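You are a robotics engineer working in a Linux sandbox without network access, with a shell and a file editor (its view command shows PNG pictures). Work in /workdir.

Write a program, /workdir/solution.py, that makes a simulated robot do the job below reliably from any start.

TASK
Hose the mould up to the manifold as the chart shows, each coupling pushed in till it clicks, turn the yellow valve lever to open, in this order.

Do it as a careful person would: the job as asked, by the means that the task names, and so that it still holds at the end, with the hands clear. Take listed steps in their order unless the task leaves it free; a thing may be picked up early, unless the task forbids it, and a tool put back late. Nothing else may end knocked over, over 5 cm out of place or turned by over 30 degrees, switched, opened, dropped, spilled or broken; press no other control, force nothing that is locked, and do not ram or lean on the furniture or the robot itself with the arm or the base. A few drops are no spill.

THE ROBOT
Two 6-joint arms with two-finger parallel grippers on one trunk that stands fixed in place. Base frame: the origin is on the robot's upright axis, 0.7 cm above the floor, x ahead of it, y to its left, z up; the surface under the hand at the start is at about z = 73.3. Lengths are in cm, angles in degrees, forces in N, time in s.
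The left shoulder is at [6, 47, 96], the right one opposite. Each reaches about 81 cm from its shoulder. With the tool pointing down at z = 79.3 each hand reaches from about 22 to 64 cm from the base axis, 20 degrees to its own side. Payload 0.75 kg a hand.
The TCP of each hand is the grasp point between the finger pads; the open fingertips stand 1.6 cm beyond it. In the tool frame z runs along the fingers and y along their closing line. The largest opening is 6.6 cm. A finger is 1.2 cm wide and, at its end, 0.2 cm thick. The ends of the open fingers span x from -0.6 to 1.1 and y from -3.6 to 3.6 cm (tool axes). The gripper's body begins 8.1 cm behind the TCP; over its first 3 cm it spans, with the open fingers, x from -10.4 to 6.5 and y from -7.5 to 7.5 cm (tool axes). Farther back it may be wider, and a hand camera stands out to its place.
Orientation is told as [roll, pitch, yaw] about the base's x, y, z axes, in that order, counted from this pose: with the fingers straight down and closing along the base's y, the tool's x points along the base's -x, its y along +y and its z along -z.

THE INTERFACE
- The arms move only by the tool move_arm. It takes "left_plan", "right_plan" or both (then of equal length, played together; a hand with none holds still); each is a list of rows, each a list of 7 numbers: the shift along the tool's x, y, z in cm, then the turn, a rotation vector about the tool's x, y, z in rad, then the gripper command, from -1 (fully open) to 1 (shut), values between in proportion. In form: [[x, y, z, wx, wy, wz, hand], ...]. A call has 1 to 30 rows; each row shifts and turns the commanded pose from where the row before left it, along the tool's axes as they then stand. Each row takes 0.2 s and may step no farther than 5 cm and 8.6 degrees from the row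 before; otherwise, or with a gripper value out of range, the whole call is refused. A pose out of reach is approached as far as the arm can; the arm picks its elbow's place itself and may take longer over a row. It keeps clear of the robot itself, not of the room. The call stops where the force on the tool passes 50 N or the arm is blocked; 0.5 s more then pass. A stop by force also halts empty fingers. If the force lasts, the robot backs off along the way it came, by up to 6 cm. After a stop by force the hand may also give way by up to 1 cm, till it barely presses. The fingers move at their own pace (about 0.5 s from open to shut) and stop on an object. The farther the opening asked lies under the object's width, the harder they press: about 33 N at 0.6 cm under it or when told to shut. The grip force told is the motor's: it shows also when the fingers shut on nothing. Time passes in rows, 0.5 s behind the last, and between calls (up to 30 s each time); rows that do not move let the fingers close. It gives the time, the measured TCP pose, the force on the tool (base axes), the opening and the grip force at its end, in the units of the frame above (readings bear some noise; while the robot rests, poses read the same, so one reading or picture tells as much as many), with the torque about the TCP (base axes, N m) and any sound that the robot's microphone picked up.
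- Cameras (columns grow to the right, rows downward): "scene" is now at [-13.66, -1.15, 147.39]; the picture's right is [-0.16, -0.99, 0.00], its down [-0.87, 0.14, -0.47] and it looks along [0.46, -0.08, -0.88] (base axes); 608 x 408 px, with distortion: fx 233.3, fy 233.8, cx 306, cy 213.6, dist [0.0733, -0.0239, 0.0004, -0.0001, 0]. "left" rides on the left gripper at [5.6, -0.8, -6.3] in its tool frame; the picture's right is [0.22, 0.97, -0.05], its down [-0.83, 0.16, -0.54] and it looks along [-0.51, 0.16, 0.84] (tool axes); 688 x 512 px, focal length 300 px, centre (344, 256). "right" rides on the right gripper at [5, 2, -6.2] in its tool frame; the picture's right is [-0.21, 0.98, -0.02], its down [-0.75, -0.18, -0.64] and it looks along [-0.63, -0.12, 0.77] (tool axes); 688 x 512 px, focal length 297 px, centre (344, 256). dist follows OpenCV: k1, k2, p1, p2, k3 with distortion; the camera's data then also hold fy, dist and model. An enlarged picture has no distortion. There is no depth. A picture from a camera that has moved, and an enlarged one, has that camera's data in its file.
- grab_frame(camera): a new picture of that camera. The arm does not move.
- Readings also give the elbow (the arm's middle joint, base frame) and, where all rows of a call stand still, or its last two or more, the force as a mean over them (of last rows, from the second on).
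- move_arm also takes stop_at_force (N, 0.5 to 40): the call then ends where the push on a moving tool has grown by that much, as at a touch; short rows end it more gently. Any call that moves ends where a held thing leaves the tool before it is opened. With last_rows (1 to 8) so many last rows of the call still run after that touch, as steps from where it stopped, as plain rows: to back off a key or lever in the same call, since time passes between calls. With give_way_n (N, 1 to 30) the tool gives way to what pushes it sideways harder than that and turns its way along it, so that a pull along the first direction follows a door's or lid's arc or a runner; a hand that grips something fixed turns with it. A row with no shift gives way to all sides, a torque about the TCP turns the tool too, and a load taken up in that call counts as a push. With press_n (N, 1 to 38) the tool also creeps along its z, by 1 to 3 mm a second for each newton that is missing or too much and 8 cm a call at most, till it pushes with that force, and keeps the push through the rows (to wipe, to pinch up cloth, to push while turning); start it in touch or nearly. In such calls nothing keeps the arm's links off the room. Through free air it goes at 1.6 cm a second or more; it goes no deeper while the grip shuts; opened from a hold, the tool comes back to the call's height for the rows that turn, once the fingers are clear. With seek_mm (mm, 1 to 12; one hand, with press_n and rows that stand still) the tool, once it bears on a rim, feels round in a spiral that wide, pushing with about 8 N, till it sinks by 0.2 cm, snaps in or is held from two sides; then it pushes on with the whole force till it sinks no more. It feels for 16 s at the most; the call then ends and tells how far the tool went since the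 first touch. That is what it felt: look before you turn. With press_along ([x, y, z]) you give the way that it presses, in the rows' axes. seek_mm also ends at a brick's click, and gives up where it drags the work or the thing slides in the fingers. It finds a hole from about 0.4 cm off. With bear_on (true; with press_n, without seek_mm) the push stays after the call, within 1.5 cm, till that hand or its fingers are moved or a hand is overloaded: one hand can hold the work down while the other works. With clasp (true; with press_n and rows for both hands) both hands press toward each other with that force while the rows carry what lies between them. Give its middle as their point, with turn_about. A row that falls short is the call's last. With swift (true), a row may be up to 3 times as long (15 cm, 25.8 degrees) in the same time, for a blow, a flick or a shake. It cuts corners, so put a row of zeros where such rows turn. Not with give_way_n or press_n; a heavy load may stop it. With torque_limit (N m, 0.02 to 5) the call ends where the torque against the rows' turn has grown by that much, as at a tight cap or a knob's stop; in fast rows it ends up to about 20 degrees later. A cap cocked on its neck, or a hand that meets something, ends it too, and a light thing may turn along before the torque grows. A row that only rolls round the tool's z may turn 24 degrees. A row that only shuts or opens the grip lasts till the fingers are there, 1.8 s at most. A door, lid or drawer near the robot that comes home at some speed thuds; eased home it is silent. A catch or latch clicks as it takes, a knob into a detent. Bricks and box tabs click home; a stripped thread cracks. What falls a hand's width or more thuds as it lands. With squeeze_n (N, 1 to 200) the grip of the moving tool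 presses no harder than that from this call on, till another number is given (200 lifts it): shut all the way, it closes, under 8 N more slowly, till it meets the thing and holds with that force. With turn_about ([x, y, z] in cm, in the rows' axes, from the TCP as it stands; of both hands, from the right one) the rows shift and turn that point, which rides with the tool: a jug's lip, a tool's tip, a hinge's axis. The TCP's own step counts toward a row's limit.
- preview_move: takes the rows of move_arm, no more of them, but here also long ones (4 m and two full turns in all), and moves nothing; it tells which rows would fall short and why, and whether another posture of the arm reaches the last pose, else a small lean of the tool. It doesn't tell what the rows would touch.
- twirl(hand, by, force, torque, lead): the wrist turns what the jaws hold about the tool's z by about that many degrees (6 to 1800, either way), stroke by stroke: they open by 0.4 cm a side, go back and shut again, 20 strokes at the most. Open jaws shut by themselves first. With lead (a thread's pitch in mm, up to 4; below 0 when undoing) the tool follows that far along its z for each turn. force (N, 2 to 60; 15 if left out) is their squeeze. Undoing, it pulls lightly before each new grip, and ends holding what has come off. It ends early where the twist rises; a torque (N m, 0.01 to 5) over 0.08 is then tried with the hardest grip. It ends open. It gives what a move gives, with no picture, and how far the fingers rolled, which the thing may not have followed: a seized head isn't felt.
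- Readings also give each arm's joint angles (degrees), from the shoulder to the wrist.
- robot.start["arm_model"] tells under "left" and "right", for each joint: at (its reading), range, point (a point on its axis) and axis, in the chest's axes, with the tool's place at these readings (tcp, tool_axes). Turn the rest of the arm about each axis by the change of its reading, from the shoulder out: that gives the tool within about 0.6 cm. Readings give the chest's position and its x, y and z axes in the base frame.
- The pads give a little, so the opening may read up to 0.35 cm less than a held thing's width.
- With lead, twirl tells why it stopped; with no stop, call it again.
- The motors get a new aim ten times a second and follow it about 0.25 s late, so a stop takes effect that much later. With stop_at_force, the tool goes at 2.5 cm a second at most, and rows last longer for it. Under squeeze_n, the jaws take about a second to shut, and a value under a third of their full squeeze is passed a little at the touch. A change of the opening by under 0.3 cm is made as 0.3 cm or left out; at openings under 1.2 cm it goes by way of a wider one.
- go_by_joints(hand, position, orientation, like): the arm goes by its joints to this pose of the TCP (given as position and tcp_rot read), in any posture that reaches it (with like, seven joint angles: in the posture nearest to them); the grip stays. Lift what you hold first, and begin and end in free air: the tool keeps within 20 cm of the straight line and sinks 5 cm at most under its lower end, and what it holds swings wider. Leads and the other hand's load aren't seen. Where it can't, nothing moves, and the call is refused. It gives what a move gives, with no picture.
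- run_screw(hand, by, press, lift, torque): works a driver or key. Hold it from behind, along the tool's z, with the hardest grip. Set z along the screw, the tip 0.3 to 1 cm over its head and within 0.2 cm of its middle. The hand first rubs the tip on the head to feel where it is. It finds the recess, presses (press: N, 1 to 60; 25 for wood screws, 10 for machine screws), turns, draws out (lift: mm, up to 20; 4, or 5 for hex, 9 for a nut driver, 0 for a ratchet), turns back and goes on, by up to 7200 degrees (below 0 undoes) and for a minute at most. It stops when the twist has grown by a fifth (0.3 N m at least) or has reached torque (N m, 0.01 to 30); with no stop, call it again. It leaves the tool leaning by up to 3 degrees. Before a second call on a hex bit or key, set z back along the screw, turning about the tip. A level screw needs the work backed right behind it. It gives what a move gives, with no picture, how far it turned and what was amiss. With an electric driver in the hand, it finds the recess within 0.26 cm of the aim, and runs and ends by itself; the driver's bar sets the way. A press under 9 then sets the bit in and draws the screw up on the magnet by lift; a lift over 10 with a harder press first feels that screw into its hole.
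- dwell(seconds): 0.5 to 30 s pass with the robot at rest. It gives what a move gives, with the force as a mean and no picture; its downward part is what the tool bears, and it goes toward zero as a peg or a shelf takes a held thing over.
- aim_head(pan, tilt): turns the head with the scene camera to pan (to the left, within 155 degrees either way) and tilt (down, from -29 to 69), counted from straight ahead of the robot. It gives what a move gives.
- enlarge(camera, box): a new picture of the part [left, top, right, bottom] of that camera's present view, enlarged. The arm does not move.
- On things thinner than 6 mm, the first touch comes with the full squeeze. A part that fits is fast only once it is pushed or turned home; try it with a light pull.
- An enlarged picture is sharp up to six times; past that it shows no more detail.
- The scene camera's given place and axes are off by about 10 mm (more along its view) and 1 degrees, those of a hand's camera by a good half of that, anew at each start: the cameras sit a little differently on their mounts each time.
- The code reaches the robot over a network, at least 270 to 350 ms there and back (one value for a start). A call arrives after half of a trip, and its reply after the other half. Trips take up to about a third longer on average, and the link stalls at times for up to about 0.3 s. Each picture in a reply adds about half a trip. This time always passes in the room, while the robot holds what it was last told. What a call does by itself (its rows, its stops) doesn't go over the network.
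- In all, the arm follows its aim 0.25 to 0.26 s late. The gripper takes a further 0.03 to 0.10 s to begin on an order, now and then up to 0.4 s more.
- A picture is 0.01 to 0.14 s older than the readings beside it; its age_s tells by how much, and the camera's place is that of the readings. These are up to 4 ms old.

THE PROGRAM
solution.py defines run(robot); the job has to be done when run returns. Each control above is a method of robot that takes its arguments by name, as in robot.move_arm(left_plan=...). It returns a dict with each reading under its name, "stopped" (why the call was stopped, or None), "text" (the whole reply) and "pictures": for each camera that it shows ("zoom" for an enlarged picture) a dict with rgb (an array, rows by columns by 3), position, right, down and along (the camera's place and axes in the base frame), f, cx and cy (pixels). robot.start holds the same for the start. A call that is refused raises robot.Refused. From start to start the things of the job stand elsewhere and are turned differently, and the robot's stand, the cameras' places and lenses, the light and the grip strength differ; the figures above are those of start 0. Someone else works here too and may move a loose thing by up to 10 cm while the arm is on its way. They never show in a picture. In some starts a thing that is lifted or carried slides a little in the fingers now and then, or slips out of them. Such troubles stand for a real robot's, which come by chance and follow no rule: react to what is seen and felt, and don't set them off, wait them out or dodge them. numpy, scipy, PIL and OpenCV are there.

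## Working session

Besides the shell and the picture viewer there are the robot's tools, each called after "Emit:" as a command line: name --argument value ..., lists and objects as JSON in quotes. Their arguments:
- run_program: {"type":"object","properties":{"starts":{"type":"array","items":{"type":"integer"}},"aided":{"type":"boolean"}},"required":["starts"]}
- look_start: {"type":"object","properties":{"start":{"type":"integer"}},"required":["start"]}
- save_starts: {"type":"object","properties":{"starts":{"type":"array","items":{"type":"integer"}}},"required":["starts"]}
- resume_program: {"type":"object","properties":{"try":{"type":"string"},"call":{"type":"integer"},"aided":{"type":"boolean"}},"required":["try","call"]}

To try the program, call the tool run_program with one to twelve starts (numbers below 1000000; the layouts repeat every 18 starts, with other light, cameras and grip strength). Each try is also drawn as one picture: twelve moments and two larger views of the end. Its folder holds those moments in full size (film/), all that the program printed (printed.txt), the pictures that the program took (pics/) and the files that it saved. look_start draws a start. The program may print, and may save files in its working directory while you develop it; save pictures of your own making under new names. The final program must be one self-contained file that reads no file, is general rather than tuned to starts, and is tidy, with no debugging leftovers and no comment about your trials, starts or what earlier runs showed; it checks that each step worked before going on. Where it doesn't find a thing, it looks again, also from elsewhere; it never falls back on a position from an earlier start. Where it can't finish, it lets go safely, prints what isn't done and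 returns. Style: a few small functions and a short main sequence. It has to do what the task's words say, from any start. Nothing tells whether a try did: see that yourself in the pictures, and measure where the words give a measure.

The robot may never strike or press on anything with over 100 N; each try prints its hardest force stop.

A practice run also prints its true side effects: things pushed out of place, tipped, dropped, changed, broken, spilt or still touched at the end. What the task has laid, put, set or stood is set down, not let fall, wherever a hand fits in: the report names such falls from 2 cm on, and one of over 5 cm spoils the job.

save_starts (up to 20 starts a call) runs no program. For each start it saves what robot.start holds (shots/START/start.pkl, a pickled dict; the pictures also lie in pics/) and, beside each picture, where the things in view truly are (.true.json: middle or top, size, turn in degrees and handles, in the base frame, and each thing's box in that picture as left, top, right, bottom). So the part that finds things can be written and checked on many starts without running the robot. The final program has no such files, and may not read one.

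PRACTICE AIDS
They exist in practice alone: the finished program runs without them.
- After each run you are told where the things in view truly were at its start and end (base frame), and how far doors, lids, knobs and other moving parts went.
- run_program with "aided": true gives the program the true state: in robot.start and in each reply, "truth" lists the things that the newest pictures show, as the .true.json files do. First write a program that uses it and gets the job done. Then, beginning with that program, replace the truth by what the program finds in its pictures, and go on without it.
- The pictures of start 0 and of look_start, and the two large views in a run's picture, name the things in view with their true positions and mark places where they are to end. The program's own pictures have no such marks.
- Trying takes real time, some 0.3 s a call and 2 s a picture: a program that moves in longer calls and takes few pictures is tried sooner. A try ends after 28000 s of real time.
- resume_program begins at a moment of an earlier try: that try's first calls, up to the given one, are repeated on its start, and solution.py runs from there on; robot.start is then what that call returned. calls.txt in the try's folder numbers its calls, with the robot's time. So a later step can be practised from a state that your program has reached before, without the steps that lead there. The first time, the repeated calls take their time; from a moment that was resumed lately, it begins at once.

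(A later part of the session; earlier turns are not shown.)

```bash
cd /workdir && ls && wc -l src/*.py && cat final.sh build.sh && cat src/a_geom.py src/e_arm.py
```

```text
ba0.py
ba1.py
ba2.py
ba3.py
ba3b.py
ba3c.py
ba4.py
base.py
build.sh
cal.py
cl.py
dev.py
devwrap.py
e1.py
e10.py
e2.py
e3.py
e4.py
e5.py
e6.py
e7.py
e8.py
e9.py
final.sh
fl.py
idk.py
jl.py
jl2.py
kin.py
m1.py
m2.py
m3.py
m4.py
m5.py
mont.py
ns.py
pics
plot.py
pv.py
runs
shots
solution.py
src
st.py
start0
su.py
sub.py
sv.py
t1.py
t10.py
t11.py
t12.py
t13.py
t14.py
t15.py
t16.py
t17.py
t18.py
t19.py
t2.py
t20.py
t3.py
t4.py
t5.py
t6.py
t7.py
t8.py
t9.py
tab.py
tmp
   89 src/a_geom.py
  148 src/b_view.py
  112 src/c_models.py
  161 src/d_find.py
  158 src/e_arm.py
  136 src/f_bench.py
  156 src/g_plan.py
  399 src/h_work.py
   15 src/z_main.py
 1374 total
#!/bin/bash
cat src/[a-z]_*.py | grep -v '#DEV' > solution.py
python -c "import ast;ast.parse(open('solution.py').read())"; awk 'length>100{print FILENAME": "FNR": long"}' solution.py; wc -l solution.py
#!/bin/bash
cat src/[a-y]_*.py $1 devwrap.py > solution.py
if [ -n "$2" ]; then echo "_STATE='$(base64 -w0 $2)'" >> solution.py; fi
python -c "import ast;ast.parse(open('solution.py').read())"
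"""Hose the mould up to the manifold as the chart shows, then open the valve.

Lengths are in cm, poses are 4x4 matrices. A block's frame lies in the middle of its
row of ports, with x into the ports and z up. A coupling's frame lies in the middle
of its sleeve, with x toward its tip.
"""
from collections import namedtuple
from contextlib import suppress
from functools import partial
from itertools import chain, combinations, product
from operator import itemgetter

import cv2
import numpy as np
from numpy.linalg import inv, norm
from scipy import ndimage
from scipy.optimize import least_squares
from scipy.sparse.csgraph import dijkstra
from scipy.spatial import KDTree
from scipy.spatial.transform import Rotation


class Failed(Exception):
    """A step did not work."""


class Stopped(Failed):
    """A move ended early."""


# ---------------------------------------------------------------- geometry

FLAT = np.array([1, 1, 0])


def frame(position=(0, 0, 0), roll=0, pitch=0, yaw=0):
    pose = np.eye(4)
    pose[:3, :3] = Rotation.from_euler("xyz", [roll, pitch, yaw], degrees=True).as_matrix()
    pose[:3, 3] = position
    return pose


def twist(step):
    """The pose made of a shift and a rotation vector."""
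    pose = np.eye(4)
    pose[:3, :3] = cv2.Rodrigues(np.asarray(step[3:], float))[0]
    pose[:3, 3] = step[:3]
    return pose


def untwist(pose):
    return np.r_[pose[:3, 3], Rotation.from_matrix(pose[:3, :3]).as_rotvec()]


def steps(poses):
    return np.array([untwist(inv(before) @ after) for before, after in zip(poses, poses[1:])])


def place(pose, points):
    return np.asarray(points, float) @ pose[:3, :3].T + pose[:3, 3]


def raised(pose, height):
    return frame((0, 0, height)) @ pose


def unit(vectors):
    return vectors / (norm(vectors, axis=-1, keepdims=True) + 1e-9)


def distance(points, others):
    """How far each point is from the nearest of the others."""
    return KDTree(np.reshape(others, (-1, 3))).query(points)[0]


def heading(pose):
    return np.degrees(np.arctan2(pose[1, 0], pose[0, 0]))


def wrap(degrees):
    return (degrees + 180) % 360 - 180


def pointing(position, axis):
    """The frame at `position` with x along `axis` and y level."""
    x, y, z = unit(np.asarray(axis, float))
    return frame(position, 0, -np.degrees(np.arcsin(z)), np.degrees(np.arctan2(y, x)))


# ---------------------------------------------------------------- the arms

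OPEN = 6.6
BODY = 18.5  # the robot's own front
# Corners of the hand's rail, bracket and camera.
PALM = [*product((-2.8, 2.8), (-7.5, -5, -2, 2, 5, 7.5), [8.1]),
        *product([10.4], (-2.2, 2.2), [9.6]), *product([-6.5], (-2.5, 2.5), [6.3])]
JOINT_RANGES = np.array([[-120, -40, 18, -85, 10, -168], [120, 78.5, 152, 85, 120, 168]])
STIFFNESS = np.array([7000, 30000, 30000, 7500, 15000, 1000])  # of the joints, N cm a radian
MOST_LAG = np.radians(6.7)  # a joint that lags much more counts as blocked


def about_y(angle):
    c, s = np.cos(angle), np.sin(angle)
    return np.array([[c, 0, s], [0, 1, 0], [-s, 0, c]])


def about_z(angle):
    c, s = np.cos(angle), np.sin(angle)
    return np.array([[c, -s, 0], [s, c, 0], [0, 0, 1]])


class Arm:
    """One arm. Its hand's frame lies at the TCP: x away from the camera, z up the fingers."""

    def __init__(self, robot, side):
        self.robot, self.side, self.reply = robot, side, robot.start
        model = robot.start["arm_model"][side]
        points = np.array(model["point"])
        self.shoulder = points[1] + robot.start["chest position"]
        self.links = norm(np.diff([points[1], points[3], points[5], model["tcp"]], axis=0), axis=1)
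        self.home = frame((27, np.sign(self.shoulder[1]) * 52, 108))
        self.offsets = np.zeros(6)  # true joint angles less the motors' angles
        self.aim, self.jaws = self.pose(), OPEN
        self.given_mount = inv(self.aim) @ View(robot.start["pictures"][side]).pose
        self.mount = self.given_mount
        self.lead = np.zeros(6)  # how far the command has to run ahead of the hand
        self.sounds = []

    def __getitem__(self, reading):
        return self.reply[f"{self.side}_{reading}"]

    def angles(self):
        return self.joints(frame(self["position"], *self["tcp_rot"])) + self.offsets

    def pose(self):
        return self.pose_at(self.angles())

    def joints(self, pose):
        """The joint angles for that pose, or for the nearest one that the arm stretches to."""
        upper, fore, hand = self.links
        wrist = pose[:3, 3] + hand * pose[:3, 2] - self.shoulder
        bend = (wrist @ wrist - upper ** 2 - fore ** 2) / (2 * upper * fore)
        elbow = np.arccos(np.clip(bend, -1, np.cos(np.radians(JOINT_RANGES[0, 2] - 1))))
        shoulder = np.arccos(unit(wrist)[2]) - np.angle(upper + fore * np.exp(1j * elbow))
        waist = np.arctan2(wrist[1], wrist[0])
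        rest = (about_z(waist) @ about_y(shoulder + elbow)).T @ pose[:3, :3] * [-1, 1, -1]
        return np.array([waist, shoulder, elbow, np.arctan2(rest[1, 2], rest[0, 2]),
                         np.arccos(rest[2, 2]), np.arctan2(rest[2, 1], -rest[2, 0])])

    def pose_at(self, joints):
        upper = about_z(joints[0]) @ about_y(joints[1])
        fore = upper @ about_y(joints[2])
        hand = fore @ about_z(joints[3]) @ about_y(joints[4]) @ about_z(joints[5])
        pose = np.eye(4)
        pose[:3, :3] = hand * [-1, 1, -1]
        pose[:3, 3] = self.shoulder + self.links @ [upper[:, 2], fore[:, 2], hand[:, 2]]
        return pose

    def spare(self, pose):
        """Degrees left before a joint leaves its useful range; below 0 out of reach."""
        return np.min((np.degrees(self.joints(pose)) - JOINT_RANGES) * [[1], [-1]])

    def within_reach(self, pose):
        ahead = max(0, BODY - place(pose, PALM)[:, 0].min())
        return self.pose_at(self.joints(frame((ahead, 0, 0)) @ pose))

    def path(self, start, goal, count):
        """Poses along the straight line, turned as the joints would turn them."""
        poses = [self.pose_at(joints)
                 for joints in np.linspace(self.joints(start), self.joints(goal), count + 1)]
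        for pose, position in zip(poses, np.linspace(start[:3, 3], goal[:3, 3], count + 1)):
            pose[:3, 3] = position
        return [start, *map(self.within_reach, poses[1:])]

    def move(self, *poses, step=3.0, rest=1):
        """Lead the commanded pose through these poses, by so many cm a row."""
        rows = []
        for pose in poses:
            pose = self.pose_at(self.joints(pose) - self.offsets)
            sizes = norm(steps(self.path(self.aim, pose, 8)).reshape(-1, 2, 3), axis=2) * [8, 190]
            path = self.path(self.aim, pose, int(sizes.max() / step) + 1)
            rows += list(steps(path))
            self.aim = path[-1]
        rows = [[*map(float, row * np.tile([-1, 1, -1], 2)), float(1 - 2 * self.jaws / OPEN)]
                for row in rows + [np.zeros(6)] * rest]
        for i in range(0, len(rows), 30):
            self.reply = self.robot.move_arm(**{f"{self.side}_plan": rows[i:i + 30]})
            if self.reply.get("heard"):
                self.sounds.append(self.reply["heard"])
                note('heard', self.reply["heard"])  #DEV
            if self.reply["stopped"] or "out of reach" in self.reply["text"]:
                note('STOP', [v for k, v in self.reply.items() if k == 'stopped' or 'reach' in k])  #DEV
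                self.aim = frame(self["position"], *self["tcp_rot"])
                raise Stopped(f"the {self.side} arm was stopped")

    def go_home(self):
        """Leave the head camera's view. This also sets the commanded pose anew."""
        self.reply = self.robot.go_by_joints(
            hand=self.side, position=self.home[:3, 3].tolist(), orientation=[0, 0, 0],
            like=[-15, -25, 0, 115, 0, 90, -15])
        self.aim = self.home
        note('home', self.side, frame(self["position"], *self["tcp_rot"]), self.reply['stopped'])  #DEV

    def ease(self, pose, learn=0.0):
        """Glide to a near pose, and learn that share of the miss. Gives the miss.

        The joints stick and jump in small moves, but trail an even move always alike.
        """
        self.move(pose @ twist(self.lead), step=0.6)
        miss = untwist(inv(pose) @ self.pose())
        self.lead = self.lead - learn * miss
        return miss

    def press(self, pose, point, force, step=0.6):
        """Command the joints so far past `pose` that the hand exerts that force at `point`."""
        joints = self.joints(pose @ twist(self.lead))
        local = place(inv(self.pose_at(joints)), point)
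        levers = [(place(self.pose_at(joints + d), local) - point) * 1e4 for d in 1e-4 * np.eye(6)]
        ahead = joints + levers @ force / STIFFNESS - self.angles()
        self.move(self.pose_at(self.angles() + ahead.clip(-MOST_LAG, MOST_LAG)), step=step)

    def grip(self, width):
        self.jaws = width
        self.move()

    def look(self, point=None, width=None):
        """The camera's view, or its enlarged view of so many cm around a point."""
        camera = self.pose() @ self.mount
        view = take_view(self.robot, self.side, camera, point, width)
        view.pose = camera
        for side in (-1, 1):
            if self.jaws or side * self.mount[1, 3] > self["opening"] / 2:
                view.hide(place(self.pose(), finger(self["opening"], side, (0, 5))))
        return view


def take_view(robot, name, camera=None, point=None, width=None):
    if point is None:
        return View(robot.grab_frame(camera=name)["pictures"][name])
    lens = View(robot.start["pictures"][name])
    lens.pose = camera
    half = lens.size / 2 * np.clip(width * lens.scale(point) / lens.size[0], 1 / 6, 0.95)
    middle = np.clip(lens.project(point), half, lens.size - half)
    box = [int(edge) for edge in np.r_[middle - half, middle + half]]
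    return View(robot.enlarge(camera=name, box=box)["pictures"]["zoom"])
```

```bash
cd /workdir && cat src/g_plan.py src/z_main.py
```

```text
# ---------------------------------------------------------------- room and reach

# Poses of a coupling in the hand, by how far the hand leans back over the hose.
GRIPS = {tilt: frame((-0.4, 0, -0.85), pitch=tilt) for tilt in range(-2, 29, 6)}
STRADDLE = 3.3  # the opening that passes over a sleeve
RUN_UP = 3.0
# Each block as boxes between two corners: body and top plate; body and valve.
SOLIDS = {"mould": [((0, -11.5, -6), (14, 11.5, 2.1)), ((2.8, -13, -6), (15, 13, 4.7))],
          "manifold": [((0, -6.3, -6), (5.6, 6.3, 2.4)), ((1.6, -4.5, 0), (3.8, 4.5, 5.2))]}

Way = namedtuple("Way", "comfort arm grip")


def hand_points(width):
    return finger(width, 1, range(8)) + finger(width, -1, range(8)) + PALM


def clearances(bench, points):
    """How far these points are from the blocks and the plugged couplings."""
    solids = [(bench.blocks[name], *box, 0) for name in SOLIDS for box in SOLIDS[name]]
    solids += [(bench.port(name), (-6, 0, 0), (0, 0, 0), SLEEVE_RADIUS) for name in bench.plugged]
    least = np.inf
    for pose, low, high, rounding in solids:
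        local = place(inv(pose), points)
        least = np.minimum(least, norm(local - np.clip(local, low, high), axis=-1) - rounding)
    return least


def comfort(bench, arm, pose):
    """Up to 1 where the hand has room and reach to spare, below 0 where it can't go."""
    points = place(pose, hand_points(STRADDLE))
    room = min(clearances(bench, points).min(), points[:, 0].min() - BODY)
    return min(arm.spare(pose) / 25, 2.5 * (room - 0.2), 1)


def best_roll(bench, arm, grip, name):
    """The comfort of plugging with this grip, and the sideways lean that gives it."""
    def worst(roll):
        return min(comfort(bench, arm, bench.port(name) @ frame((-back, 0, 0), roll) @ inv(grip))
                   for back in (COLLAR, TIP + RUN_UP)) * (1 - abs(roll) / 100)

    return max((worst(roll), roll) for roll in range(-36, 37, 6))


def plugging_ways(bench, name):
    """The comfort, arm and grip of the better ways to reach that port."""
    ways = [Way(best_roll(bench, arm, grip, name)[0] * (1 - abs(tilt - 16) / 40), arm, grip)
            for arm, (tilt, grip) in product(bench.arms, GRIPS.items())]
    least = max(0, 0.35 * max(way.comfort for way in ways))
    if not least:
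        raise Failed(f"no hand can get at port {name}")
    return [way for way in ways if way.comfort > least]


def carrying_ways(bench):
    return [Way(1 - abs(tilt - 22) / 40, arm, grip)
            for arm, (tilt, grip) in product(bench.arms, GRIPS.items())]


def best_way(bench, ways, *ends):
    """The best of these ways for a hand that also has to reach a coupling at these poses."""
    def rated(way):
        rest = min(comfort(bench, way.arm, end @ inv(way.grip)) for end in ends)
        return way._replace(comfort=min(way.comfort, 2 * rest))

    return max(map(rated, ways), key=itemgetter(0), default=Way(-1, None, None))


def room_at(bench, colour, places, above=0):
    """How far fingers that come down on these places stay from the blocks and the other hoses."""
    others = np.concatenate([points for other, points in bench.hoses.items() if other != colour])
    others = others[others[:, 2] > bench.top() + above]
    flare = np.interp(others[:, 2] - bench.top(), [1, 4], [0, 2])
    gaps = norm((places[..., None, :] - others) * FLAT, axis=-1) - flare
    return np.minimum(gaps.min(-1, initial=np.inf), clearances(bench, places) - 1)


def free_spot(bench, name, end):
    """The way to carry that end to a free spot from where a hand gets on to its port; the spot."""
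    def merit(spot):
        room = room_at(bench, colour, place(spot, [(-3, 0, 0), (0, 0, 0), (2, 0, 0)])).min()
        return (6 * min(room, 4) - norm(spot[:3, 3] - place(port, (-16, 0, 0)))
                - 0.7 * norm(spot[:3, 3] - end[:3, 3]))

    colour, port, onward = bench.colour(name), bench.port(name), plugging_ways(bench, name)
    places = (45, 0, bench.top() + SLEEVE_RADIUS) + grid((18, 1.5), (45, 1.5), (0, 1))
    for anchor in bench.anchors(colour):
        places = places[norm(places - anchor, axis=1) < max(norm(place(port, EXIT) - anchor), 24)]
    spots = [frame(point, yaw=np.clip(heading(pointing(point, point - end[:3, 3])), -most, most))
             for point in places for most in (20, 50)]
    for least, spot in product((0.3, 0.05), sorted(spots, key=merit, reverse=True)[:700]):
        if best_way(bench, onward, spot).comfort > least * max(way.comfort for way in onward):
            way = best_way(bench, carrying_ways(bench), end, spot)
            if way.comfort > 0.05:
                return way, spot
    raise Failed("no hand can bring the coupling to a free spot")


def best_tug(bench, colour, end):
    """The way to draw the end at that place into the open, and the hose's poses in that pull."""
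    own, tugs = bench.hoses[colour], []
    pulls = np.concatenate([circle(0, far, "", axes=(0, 1), count=12).points for far in (6, 10)])
    for point in own[(own[:, 2] < bench.top() + 2) & (distance(own, end) > 4)][::2]:
        near = own[distance(own, point) < 2]
        axis = np.linalg.svd(near - near.mean(0))[2][0] * FLAT
        point = np.r_[point[:2], bench.top() + 0.7]
        goals, leash = point + pulls, norm(end - point)
        merits = (8 * min(room_at(bench, colour, point), 3.5) - leash - 0.3 * norm(pulls, axis=1)
                  + 4 * room_at(bench, colour, np.linspace(point[None], goals, 5)).min(0).clip(0, 3)
                  + 6 * room_at(bench, colour, goals + leash * unit(end - goals)).clip(0, 5))
        draws = distance(goals, end) > leash + 3
        for anchor in bench.anchors(colour):
            draws &= distance(goals, anchor) < norm(point - anchor) + 1
        tugs += [(merit, pointing(point, way), pointing(goal, way))
                 for merit, goal in zip(merits[draws], goals[draws]) for way in (axis, -axis)]
    for _, *poses in sorted(tugs, key=itemgetter(0), reverse=True):
        way = best_way(bench, carrying_ways(bench), *poses)
        if way.comfort > 0.2:
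            return way, *poses
    raise Failed(f"no hand can get at the {colour} hose")


def route(bench, arm, colour, goal):
    """Poses that lead a held coupling round the blocks, and round or else over hanging hoses."""
    def lifted(pose, height):
        return raised(pose, bench.top() + height - pose[2, 3])

    def room(poses):
        points = np.concatenate([place(pose, body) for pose in poses])
        return clearances(bench, points).min() if min(map(arm.spare, poses)) > -4 else -1

    def cost(poses):
        places = np.array([pose[:3, 3] for pose in poses])
        low = places[0, 2] < bench.top() + PORT_HEIGHT
        gaps = distance(np.linspace(places[::2], places[1:2], 12) * FLAT, loops * FLAT)
        crossing = gaps.min() < min(5, 0.9 * gaps[0].min())
        for anchor in bench.anchors(colour):
            first, middle, last = distance(places, anchor)
            crossing += 3.0 * (middle > max(first, 24 if low else last) + 1)
        return (norm(places[1] - midway[:3, 3]) * (1 if low else 3)
                + crossing * (200 if low else 40))

    start, body = arm.pose(), np.r_[hand_points(2)[::3], [(2.6, 0, -2), (-3, 0, -1), (0, 0, -1.8)]]
    loops = np.reshape([point for other, points in bench.hoses.items() for point in points
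                        if len(bench.anchors(other)) == 2], (-1, 3))
    midway = lifted(arm.path(start, goal, 2)[1], 9.3)
    routes = [(lifted(start, z), lifted(frame(aside) @ midway, z), lifted(goal, max(z, 9.3)))
              for z in (3.5, 9.3, 11.5, 14.5) for aside in grid((18, 3), (18, 3), (0, 1))]
    for first, via, last in sorted(routes, key=cost):
        needed = np.clip(0.8 * room([first, last]), 0.8, 2.5)
        if room([via]) > needed < room(arm.path(first, via, 8) + arm.path(via, last, 8)):
            note('route', first[:3, 3], via[:3, 3], last[:3, 3], cost((first, via, last)))  #DEV
            return first, via, last
    raise Failed("there is no way round the blocks")


# ---------------------------------------------------------------- the job

def run(robot):
    bench = Bench(robot)
    try:
        survey(bench)
        hose_up(bench)
        open_valve(bench)
    except (Failed, robot.Refused) as why:
        for arm in bench.arms:
            with suppress(Failed, robot.Refused):
                withdraw(bench, arm)
        print(f"Not done, the valve is not open: {why}.")
```

```bash
cd /workdir && cat src/h_work.py
```

```text
# ---------------------------------------------------------------- finding the couplings

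def head_views(bench):
    middle = np.mean([place(bench.port(name), (-10, 0, -PORT_HEIGHT)) for name in PORTS], axis=0)
    for point, width in (middle, 66), ((45, -32, middle[2]), 62), ((45, 28, middle[2]), 62), (middle, 40):
        yield bench.look(point, width)


def hand_views(bench):
    for x, y in product((32, 44), (-10, 10, -30, 30)):
        arm = bench.arms[y < 0]
        arm.jaws = OPEN
        with suppress(Stopped):
            arm.move(frame((x, y, bench.top() + 22), pitch=20), rest=2)
        view = arm.look()
        arm.go_home()
        yield view


def loose_ends(bench, colour, views):
    """The couplings of that hose that are not plugged in."""
    ports = [name for name in bench.chart[colour] if name in bench.plugged]
    known = [place(bench.port(name), (-COLLAR, 0, 0)) for name in ports]
    ends = []
    for view in views:
        for end in find_couplings(view, colour, bench.top() + SLEEVE_RADIUS, 1):
            ray = unit(end[:3, 3] - view.pose[:3, 3])
            if all(norm(np.cross(ray, point - end[:3, 3])) > 1.7 for point in known):
                known.append(end[:3, 3])
                ends.append(end)
        if len(known) >= 2:
            break
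    note('ends', colour, *ends, *truths(colour))  #DEV
    return ends[:2 - len(ports)]


def inspect(bench):
    """See where the blocks stand and what is in their ports. Gives the unlatched couplings."""
    unlatched = {}
    for block, pose in bench.blocks.items():
        view = bench.look(place(pose, (-1, 0, 0)), 30)
        seen, hits = fit(view, pose, SHAPES[block].outline, 0.6, (0.5, 0.5, 0.2, 0.1, 0.1, 1))
        note('block', block, inv(pose) @ seen, hits.mean())  #DEV
        if hits.mean() < 0.17:
            moved = find_block_anywhere(bench.look(pose[:3, 3], 70), block)
            bench.blocks[block] = pose if moved is None else raised(moved, (pose - moved)[2, 3])
            continue
        for name in (name for name in PORTS if PORTS[name][0] == block):
            port = seen @ inv(pose) @ bench.port(name)
            view.hide(place(port, (0.5, 0, 0) + grid((0.8, 0.8), (0.7, 0.7), (0.6, 0.6))))
            guesses = [port @ frame((-COLLAR - out, 0, 0)) for out in (0, 0.6)]
            score, end = fit_coupling(view, bench.colour(name), guesses, 0.3,
                                      (1, 0.2, 0.03, 0.1, 1, 3))
            note('in', name, score, inv(port) @ end @ frame((TIP, 0, 0)))  #DEV
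            if score < 0.34 or (inv(port) @ end)[0, 3] < -COLLAR - 0.6:
                if name in bench.plugged: note('LOST', name)  #DEV
                bench.plugged.discard(name)
            if score >= 0.38 and name not in bench.plugged:
                unlatched[name] = bench.port(name) @ inv(port) @ end
    return unlatched


def trace_hoses(bench):
    """Points along each hose, which sinks from the ports that hold it toward the bench."""
    view = bench.look((40, bench.blocks["manifold"][1, 3] - 13, bench.top()), 100)
    for name, boxes in SOLIDS.items():
        for low, high in boxes:
            corners = list(product(*zip(np.subtract(low, 0.7), np.add(high, 0.7))))
            view.hide(place(bench.blocks[name], corners))
    wide = int(2.5 * view.scale(BENCH_MIDDLE))
    for colour in bench.chart:
        mask = (look_map(view, colour, 0.8) > 0.55) & (view.hidden == 0)
        mask &= ~ndimage.binary_opening(mask, np.ones((wide, wide)))
        pixels, anchors = np.argwhere(mask)[:, ::-1], bench.anchors(colour)
        points = view.on_level(pixels, bench.top() + 0.5)
        for _ in range(2 * len(anchors)):
            height = np.interp(distance(points, anchors), [2, 18],
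                               [PORT_HEIGHT, 2.5 * len(anchors) - 2])
            points = view.on_level(pixels, bench.top() + height[:, None])
        bench.hoses[colour] = middle_line(points, [*anchors, (30, 0, bench.top())][0])


def find_end_below(arm, colour, end):
    view = arm.look()
    found = (pose for lift in (0, 1.8, 3.6)
             for pose in find_couplings(view, colour, end[2, 3] + lift, 4)
             if norm(pose[:3, 3] - end[:3, 3]) < 5 and pose[:3, 0] @ end[:3, 0] > 0.7)
    around = (end @ frame(shift) for shift in sorted(grid((0.7, 0.7), (0.6, 0.6), (0, 1)), key=norm))
    return refit(view, colour, chain(around, found), 0.5)


def refit(view, colour, guesses, reach, slack=(1.5, 1.5, 1.5, 0.1, 10, 10)):
    score, pose = fit_coupling(view, colour, guesses, reach, slack)
    note('refit', score)  #DEV
    if score < 0.3:
        raise Failed(f"the {colour} coupling is not where it was seen")
    return pose


# ---------------------------------------------------------------- picking up and laying down

def withdraw(bench, arm):
    """Let go, draw the fingers off and take the hand away."""
    with suppress(Stopped):
        if arm.jaws < STRADDLE:
            arm.grip(STRADDLE)
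    for _ in range(3):
        with suppress(Stopped):
            clear = arm.pose() @ frame((0, 0, 4))
            arm.move(clear, raised(clear, max(0, bench.top() + 22 - clear[2, 3])), step=1.5, rest=0)
            break
    arm.go_home()


def hover(bench, arm, pose, width):
    arm.jaws, arm.lead = width, np.zeros(6)
    arm.move(raised(pose, max(0, bench.top() + 20 - pose[2, 3])), pose, rest=2)


def pick(bench, arm, colour, end, grip):
    """Take a coupling by its sleeve, looking again at each stage of the way down."""
    def above(height, along=0):
        lift = max(0, bench.top() + SLEEVE_RADIUS - 0.2 - end[2, 3])
        level = raised(pointing(end[:3, 3], end[:3, 0]), lift)
        return level @ frame((along, 0, 0)) @ inv(grip) @ frame((0, 0, height))

    hover(bench, arm, above(9, -1.5), 5)
    end = find_end_below(arm, colour, end)
    for height in (5.5, 2.8):
        note('pick', end)  #DEV
        arm.ease(above(height), learn=1)
        end = refit(arm.look(), colour, [end], 0.7)
    arm.grip(STRADDLE)
    for attempt in range(5):
        miss = arm.ease(above(0), learn=0.5)
        note('down', end, miss, arm['wrist_force'])  #DEV
        if np.all(abs(miss[:3]) < np.add((0.4, 0.5, 0.4), 0.07 * attempt)):
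            arm.grip(0)
            break
        arm.ease(above(1.5))
        if miss[2] > 1:
            break
    note('opening', arm['opening'])  #DEV
    if not 1.4 < arm["opening"] < 1.9:
        raise Failed(f"the {colour} coupling was not gripped")


def carry(bench, arm, colour, goal):
    arm.move(*route(bench, arm, colour, goal), goal, step=2, rest=2)
    if arm["opening"] < 1.4:
        raise Failed("the coupling slipped out of the fingers")


def lay_down(bench, arm, colour, spot, grip):
    goal = raised(spot, max(0, bench.top() + SLEEVE_RADIUS - spot[2, 3])) @ inv(grip)
    carry(bench, arm, colour, raised(goal, 4))
    arm.lead = np.zeros(6)
    arm.ease(raised(goal, 2), learn=1)
    arm.ease(raised(goal, 0.7))
    note('laid', inv(goal) @ arm.pose(), arm['wrist_force'])  #DEV


# ---------------------------------------------------------------- plugging in

def sight(bench, arm, name, grip, reach):
    """Measure the held coupling and its port in one picture. Gives the grip."""
    block = PORTS[name][0]
    held = arm.pose() @ frame(grip[:3, 3] * (1, 0, 1), pitch=np.degrees(-np.arcsin(grip[2, 0])))
    view = arm.look(place(held, (1.5, 0, 0)), 12)
    guesses = (held @ frame((x, 0, z), pitch=pitch)
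               for pitch, z, x in product((0, -12, 12), (0, -0.4, 0.4), (0, -0.6, 0.6)))
    held = refit(view, bench.colour(name), guesses, reach, (1.5, 0.1, 1.5, 0.1, 10, 1))
    pose, hits = fit(view, bench.blocks[block], SHAPES[block].outline, reach,
                     (reach, reach, reach, 0.3, 0.3, 0.3))
    note('sight', inv(arm.pose()) @ held, pose, hits.sum())  #DEV
    if hits.sum() >= 20:
        bench.blocks[block] = pose
    elif reach > 0.5 and hits.sum() < 10:
        raise Failed(f"port {name} is not where it was seen")
    return inv(arm.pose()) @ held


def tip_in(bench, arm, name, grip):
    """The place of the held coupling's tip in its port's frame."""
    return place(inv(bench.port(name)) @ arm.pose() @ grip, (TIP, 0, 0))


def at_port(bench, name, roll, grip, depth, aside=0):
    return bench.port(name) @ frame((depth - TIP, 0, 0), roll) @ frame((0, aside, 0)) @ inv(grip)


def enter(bench, arm, name, grip):
    """Rehearse the run-up till it is true, then run the tip into the bore. Gives the grip."""
    def run_up(depth, learn=0.0):
        arm.move(at_port(bench, name, roll, grip, -RUN_UP) @ twist(arm.lead), step=1.2, rest=0)
        arm.ease(at_port(bench, name, roll, grip, depth), learn)
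        note('run', depth, inv(bench.port(name)) @ arm.pose() @ grip @ frame((TIP, 0, 0)), arm['wrist_force'])  #DEV

    roll = best_roll(bench, arm, grip, name)[1]
    carry(bench, arm, bench.colour(name),
          at_port(bench, name, roll, grip, -RUN_UP, 0.5 * arm.mount[1, 3]))
    grip = sight(bench, arm, name, grip, 0.6)
    arm.lead = np.zeros(6)
    for attempt in range(12):
        run_up(-0.6 if attempt else -1, learn=0.55 if attempt else 1)
        grip = sight(bench, arm, name, grip, 0.25)
        if attempt and norm(tip_in(bench, arm, name, grip)[1:]) < 0.2:
            arm.sounds.clear()
            run_up(0.9)
            depth, *aside = tip_in(bench, arm, name, grip)
            if depth > 0.28 + 0.4 * norm(aside):
                return grip
    raise Failed(f"the coupling does not go into port {name}")


def push_home(bench, arm, name, grip):
    """Push along the bore, ever harder, till the coupling clicks; then ease off."""
    port = bench.port(name)
    start, entered = arm.pose(), tip_in(bench, arm, name, grip)[0]
    for force in range(8, 73, 4):
        advance = (tip_in(bench, arm, name, grip)[0] - entered) * port[:3, 0]
        with suppress(Stopped):
            arm.press(frame(advance) @ start, port[:3, 3], force * port[:3, 0])
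        note('push', force, inv(port) @ arm.pose() @ grip @ frame((TIP, 0, 0)), arm['wrist_force'])  #DEV
        astray = norm(tip_in(bench, arm, name, grip) - (1.1, 0, 0)) > 1
        if "snap" in arm.sounds or astray or arm.reply["stopped"] or norm(arm["wrist_force"]) > 45:
            break
    with suppress(Stopped):
        arm.move(arm.pose(), step=1)
    if "snap" not in arm.sounds:
        raise Failed(f"the coupling did not click in port {name}")
    bench.plugged.add(name)


def plug(bench, name, end):
    """Bring a loose end to its port; lay it back where that fails."""
    _, arm, grip = best_way(bench, plugging_ways(bench, name), end)
    try:
        pick(bench, arm, bench.colour(name), end, grip)
        try:
            grip = enter(bench, arm, name, grip)
            push_home(bench, arm, name, grip)
        except Failed:
            arm.move(arm.pose() @ grip @ frame((-2.5, 0, 0)) @ inv(grip), step=0.6)
            if arm["opening"] > 0.5 and tip_in(bench, arm, name, grip)[0] < 0:
                lay_down(bench, arm, bench.colour(name), end, grip)
            raise
    finally:
        withdraw(bench, arm)


def push_again(bench, name, end):
    """Take a new grip on a coupling that sticks in its port unlatched."""
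    _, arm, grip = best_way(bench, carrying_ways(bench), end)
    try:
        pick(bench, arm, bench.colour(name), end, grip)
        arm.sounds.clear()
        push_home(bench, arm, name, grip)
    finally:
        withdraw(bench, arm)


def shift(bench, name, end):
    """Move the end that is meant for that port to a better spot on the bench."""
    (_, arm, grip), spot = free_spot(bench, name, end)
    note('SHIFT', bench.colour(name), name, arm.side, grip, end, spot)  #DEV
    try:
        pick(bench, arm, bench.colour(name), end, grip)
        lay_down(bench, arm, bench.colour(name), spot, grip)
    finally:
        withdraw(bench, arm)


def tug(bench, name, end):
    """Draw an end that the fingers can't get at into the open, by its hose."""
    (_, arm, grip), hold, goal = best_tug(bench, bench.colour(name), end[:3, 3])
    note('SHIFT', bench.colour(name), 'TUG', arm.side, grip, end, hold, goal)  #DEV
    try:
        hover(bench, arm, hold @ inv(grip) @ frame((0, 0, 9)), 4)
        arm.ease(hold @ inv(grip) @ frame((0, 0, 4)), learn=1)
        arm.ease(hold @ inv(grip))
        arm.grip(0)
        note('opening', arm['opening'])  #DEV
        for pose in raised(hold, 1.5), raised(goal, 1.2):
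            arm.ease(pose @ inv(grip))
    finally:
        withdraw(bench, arm)


def next_step(bench, name, past):
    """The step that brings an end on toward that port after these past ones, and that end."""
    def drawbacks(end):
        return (best_way(bench, carrying_ways(bench), end).comfort < 0.05,
                room_at(bench, colour, end[:3, 3], above=1.5) < 1.3,
                best_way(bench, ways, end).comfort < 0.05,
                norm(end[:3, 3] - place(bench.port(name), (-12, 0, 0))))

    colour, ways = bench.colour(name), plugging_ways(bench, name)
    trace_hoses(bench)
    ends = (loose_ends(bench, colour, head_views(bench))
            or loose_ends(bench, colour, hand_views(bench) if len(past) % 4 == 2 else []))
    if not ends:
        return tug, frame(bench.hoses[colour][-1])
    end = sorted(ends, key=drawbacks)[past.count(Failed) // 3 % len(ends)]
    unreachable, covered, too_far, _ = drawbacks(end)
    way = best_way(bench, ways, end)  #DEV
    note('PLAN', colour, name, way.arm and way.arm.side, way.comfort, way.grip, drawbacks(end))  #DEV
    if unreachable or (covered and past[-3:] != [tug] * 3) or past[-2:] == [Failed] * 2:
        return tug, end
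    return shift if too_far else plug, end


def hose_up(bench, patience=10):
    """Plug in the hose that stays on the mould from the right, then the others from the left."""
    def turn(name):
        across = any(PORTS[port][0] == "manifold" for port in bench.chart[bench.colour(name)])
        return list(PORTS).index(name) * (1 if across else -1)

    past = {name: [] for name in PORTS}
    while True:
        snapshot(bench)  #DEV
        unlatched = inspect(bench)
        waiting = sorted((name for name in PORTS if name not in bench.plugged), key=turn)
        if not waiting:
            return
        name = waiting[0]
        if len(past[name]) == patience:
            raise Failed(f"no hose is in port {', '.join(waiting)}")
        try:
            if name in unlatched:
                step, end = push_again, unlatched[name]
            else:
                step, end = next_step(bench, name, past[name])
            step(bench, name, end)
        except Failed as why:
            print(f"Port {name}: {why}.")
            note('FAILED', str(why)[:60])  #DEV
            step = Failed
        past[name].append(step)


# ---------------------------------------------------------------- the valve

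PIVOT = frame((2.7, -3.2, 4.7))  # of the lever, on the manifold; open, the lever points along x
FINGERTIP = np.array([0, 0, -1.4])


def lever_angle(bench):
    """How far the lever is from open."""
    pivot = bench.blocks["manifold"] @ PIVOT
    view = bench.look(pivot[:3, 3], 30)
    spots = [(point, "brass", 1 / 9) for point in (5, 0, 0) + grid((1.5, 1.5), (0.5, 0.5), (0, 1))]
    maps = {"brass": look_map(view, "brass", 0.3 * view.scale(pivot[:3, 3]))}
    score, lever = search(view, spots, maps, pivot[None, :3, 3], heading(pivot) + np.arange(-9, 99))
    note('lever', score, heading(inv(pivot) @ lever))  #DEV
    if score < 0.6:
        raise Failed("the lever was not found")
    return heading(inv(pivot) @ lever)


def push_lever(bench, arm, angle):
    """Lead the shut fingers round behind the lever to its stop, pushing harder where they lag."""
    def behind(angle):
        tip = place(pivot @ frame(yaw=angle), (6.3, 0, -0.9))
        return frame(tip, 0, -42, heading(pointing(tip, tip - arm.shoulder))) @ frame(-FINGERTIP)

    pivot = bench.blocks["manifold"] @ PIVOT
    arm.jaws, arm.lead, force = 0, np.zeros(6), 0
    angle += 18
    arm.move(raised(behind(angle + 25), 10), raised(behind(angle + 25), 1.5), rest=0)
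    arm.ease(raised(behind(angle + 10), 1), learn=1)
    arm.ease(behind(angle), learn=0.5)
    for _ in range(60):
        stride = np.clip(angle / 2 - 3, 2, 5)
        goal, onward = behind(angle - stride), -(pivot @ frame(yaw=angle))[:3, 1]
        arm.press(goal, place(goal, FINGERTIP), force * onward, step=0.2)
        tip = place(inv(pivot) @ arm.pose(), FINGERTIP)
        gain = angle - heading(pointing(tip, tip))
        note('turn', angle - gain, force, norm(tip[:2]), tip[2], arm['wrist_force'])  #DEV
        angle, force = angle - gain, max(force + 0.7 * stride - gain, 0)
        if angle < 3 or force > 50 or norm(arm["wrist_force"]) > (38 if angle < 10 else 47):
            break
    arm.ease(behind(angle + 15))


def open_valve(bench):
    arm = bench.arms[0]
    for _ in range(8):
        angle = lever_angle(bench)
        if angle < 3.5:
            return
        with suppress(Stopped):
            push_lever(bench, arm, angle)
        with suppress(Stopped):
            arm.move(arm.pose() @ frame((0, 0, 4)), step=1)
        withdraw(bench, arm)
    raise Failed("the lever does not turn")
```

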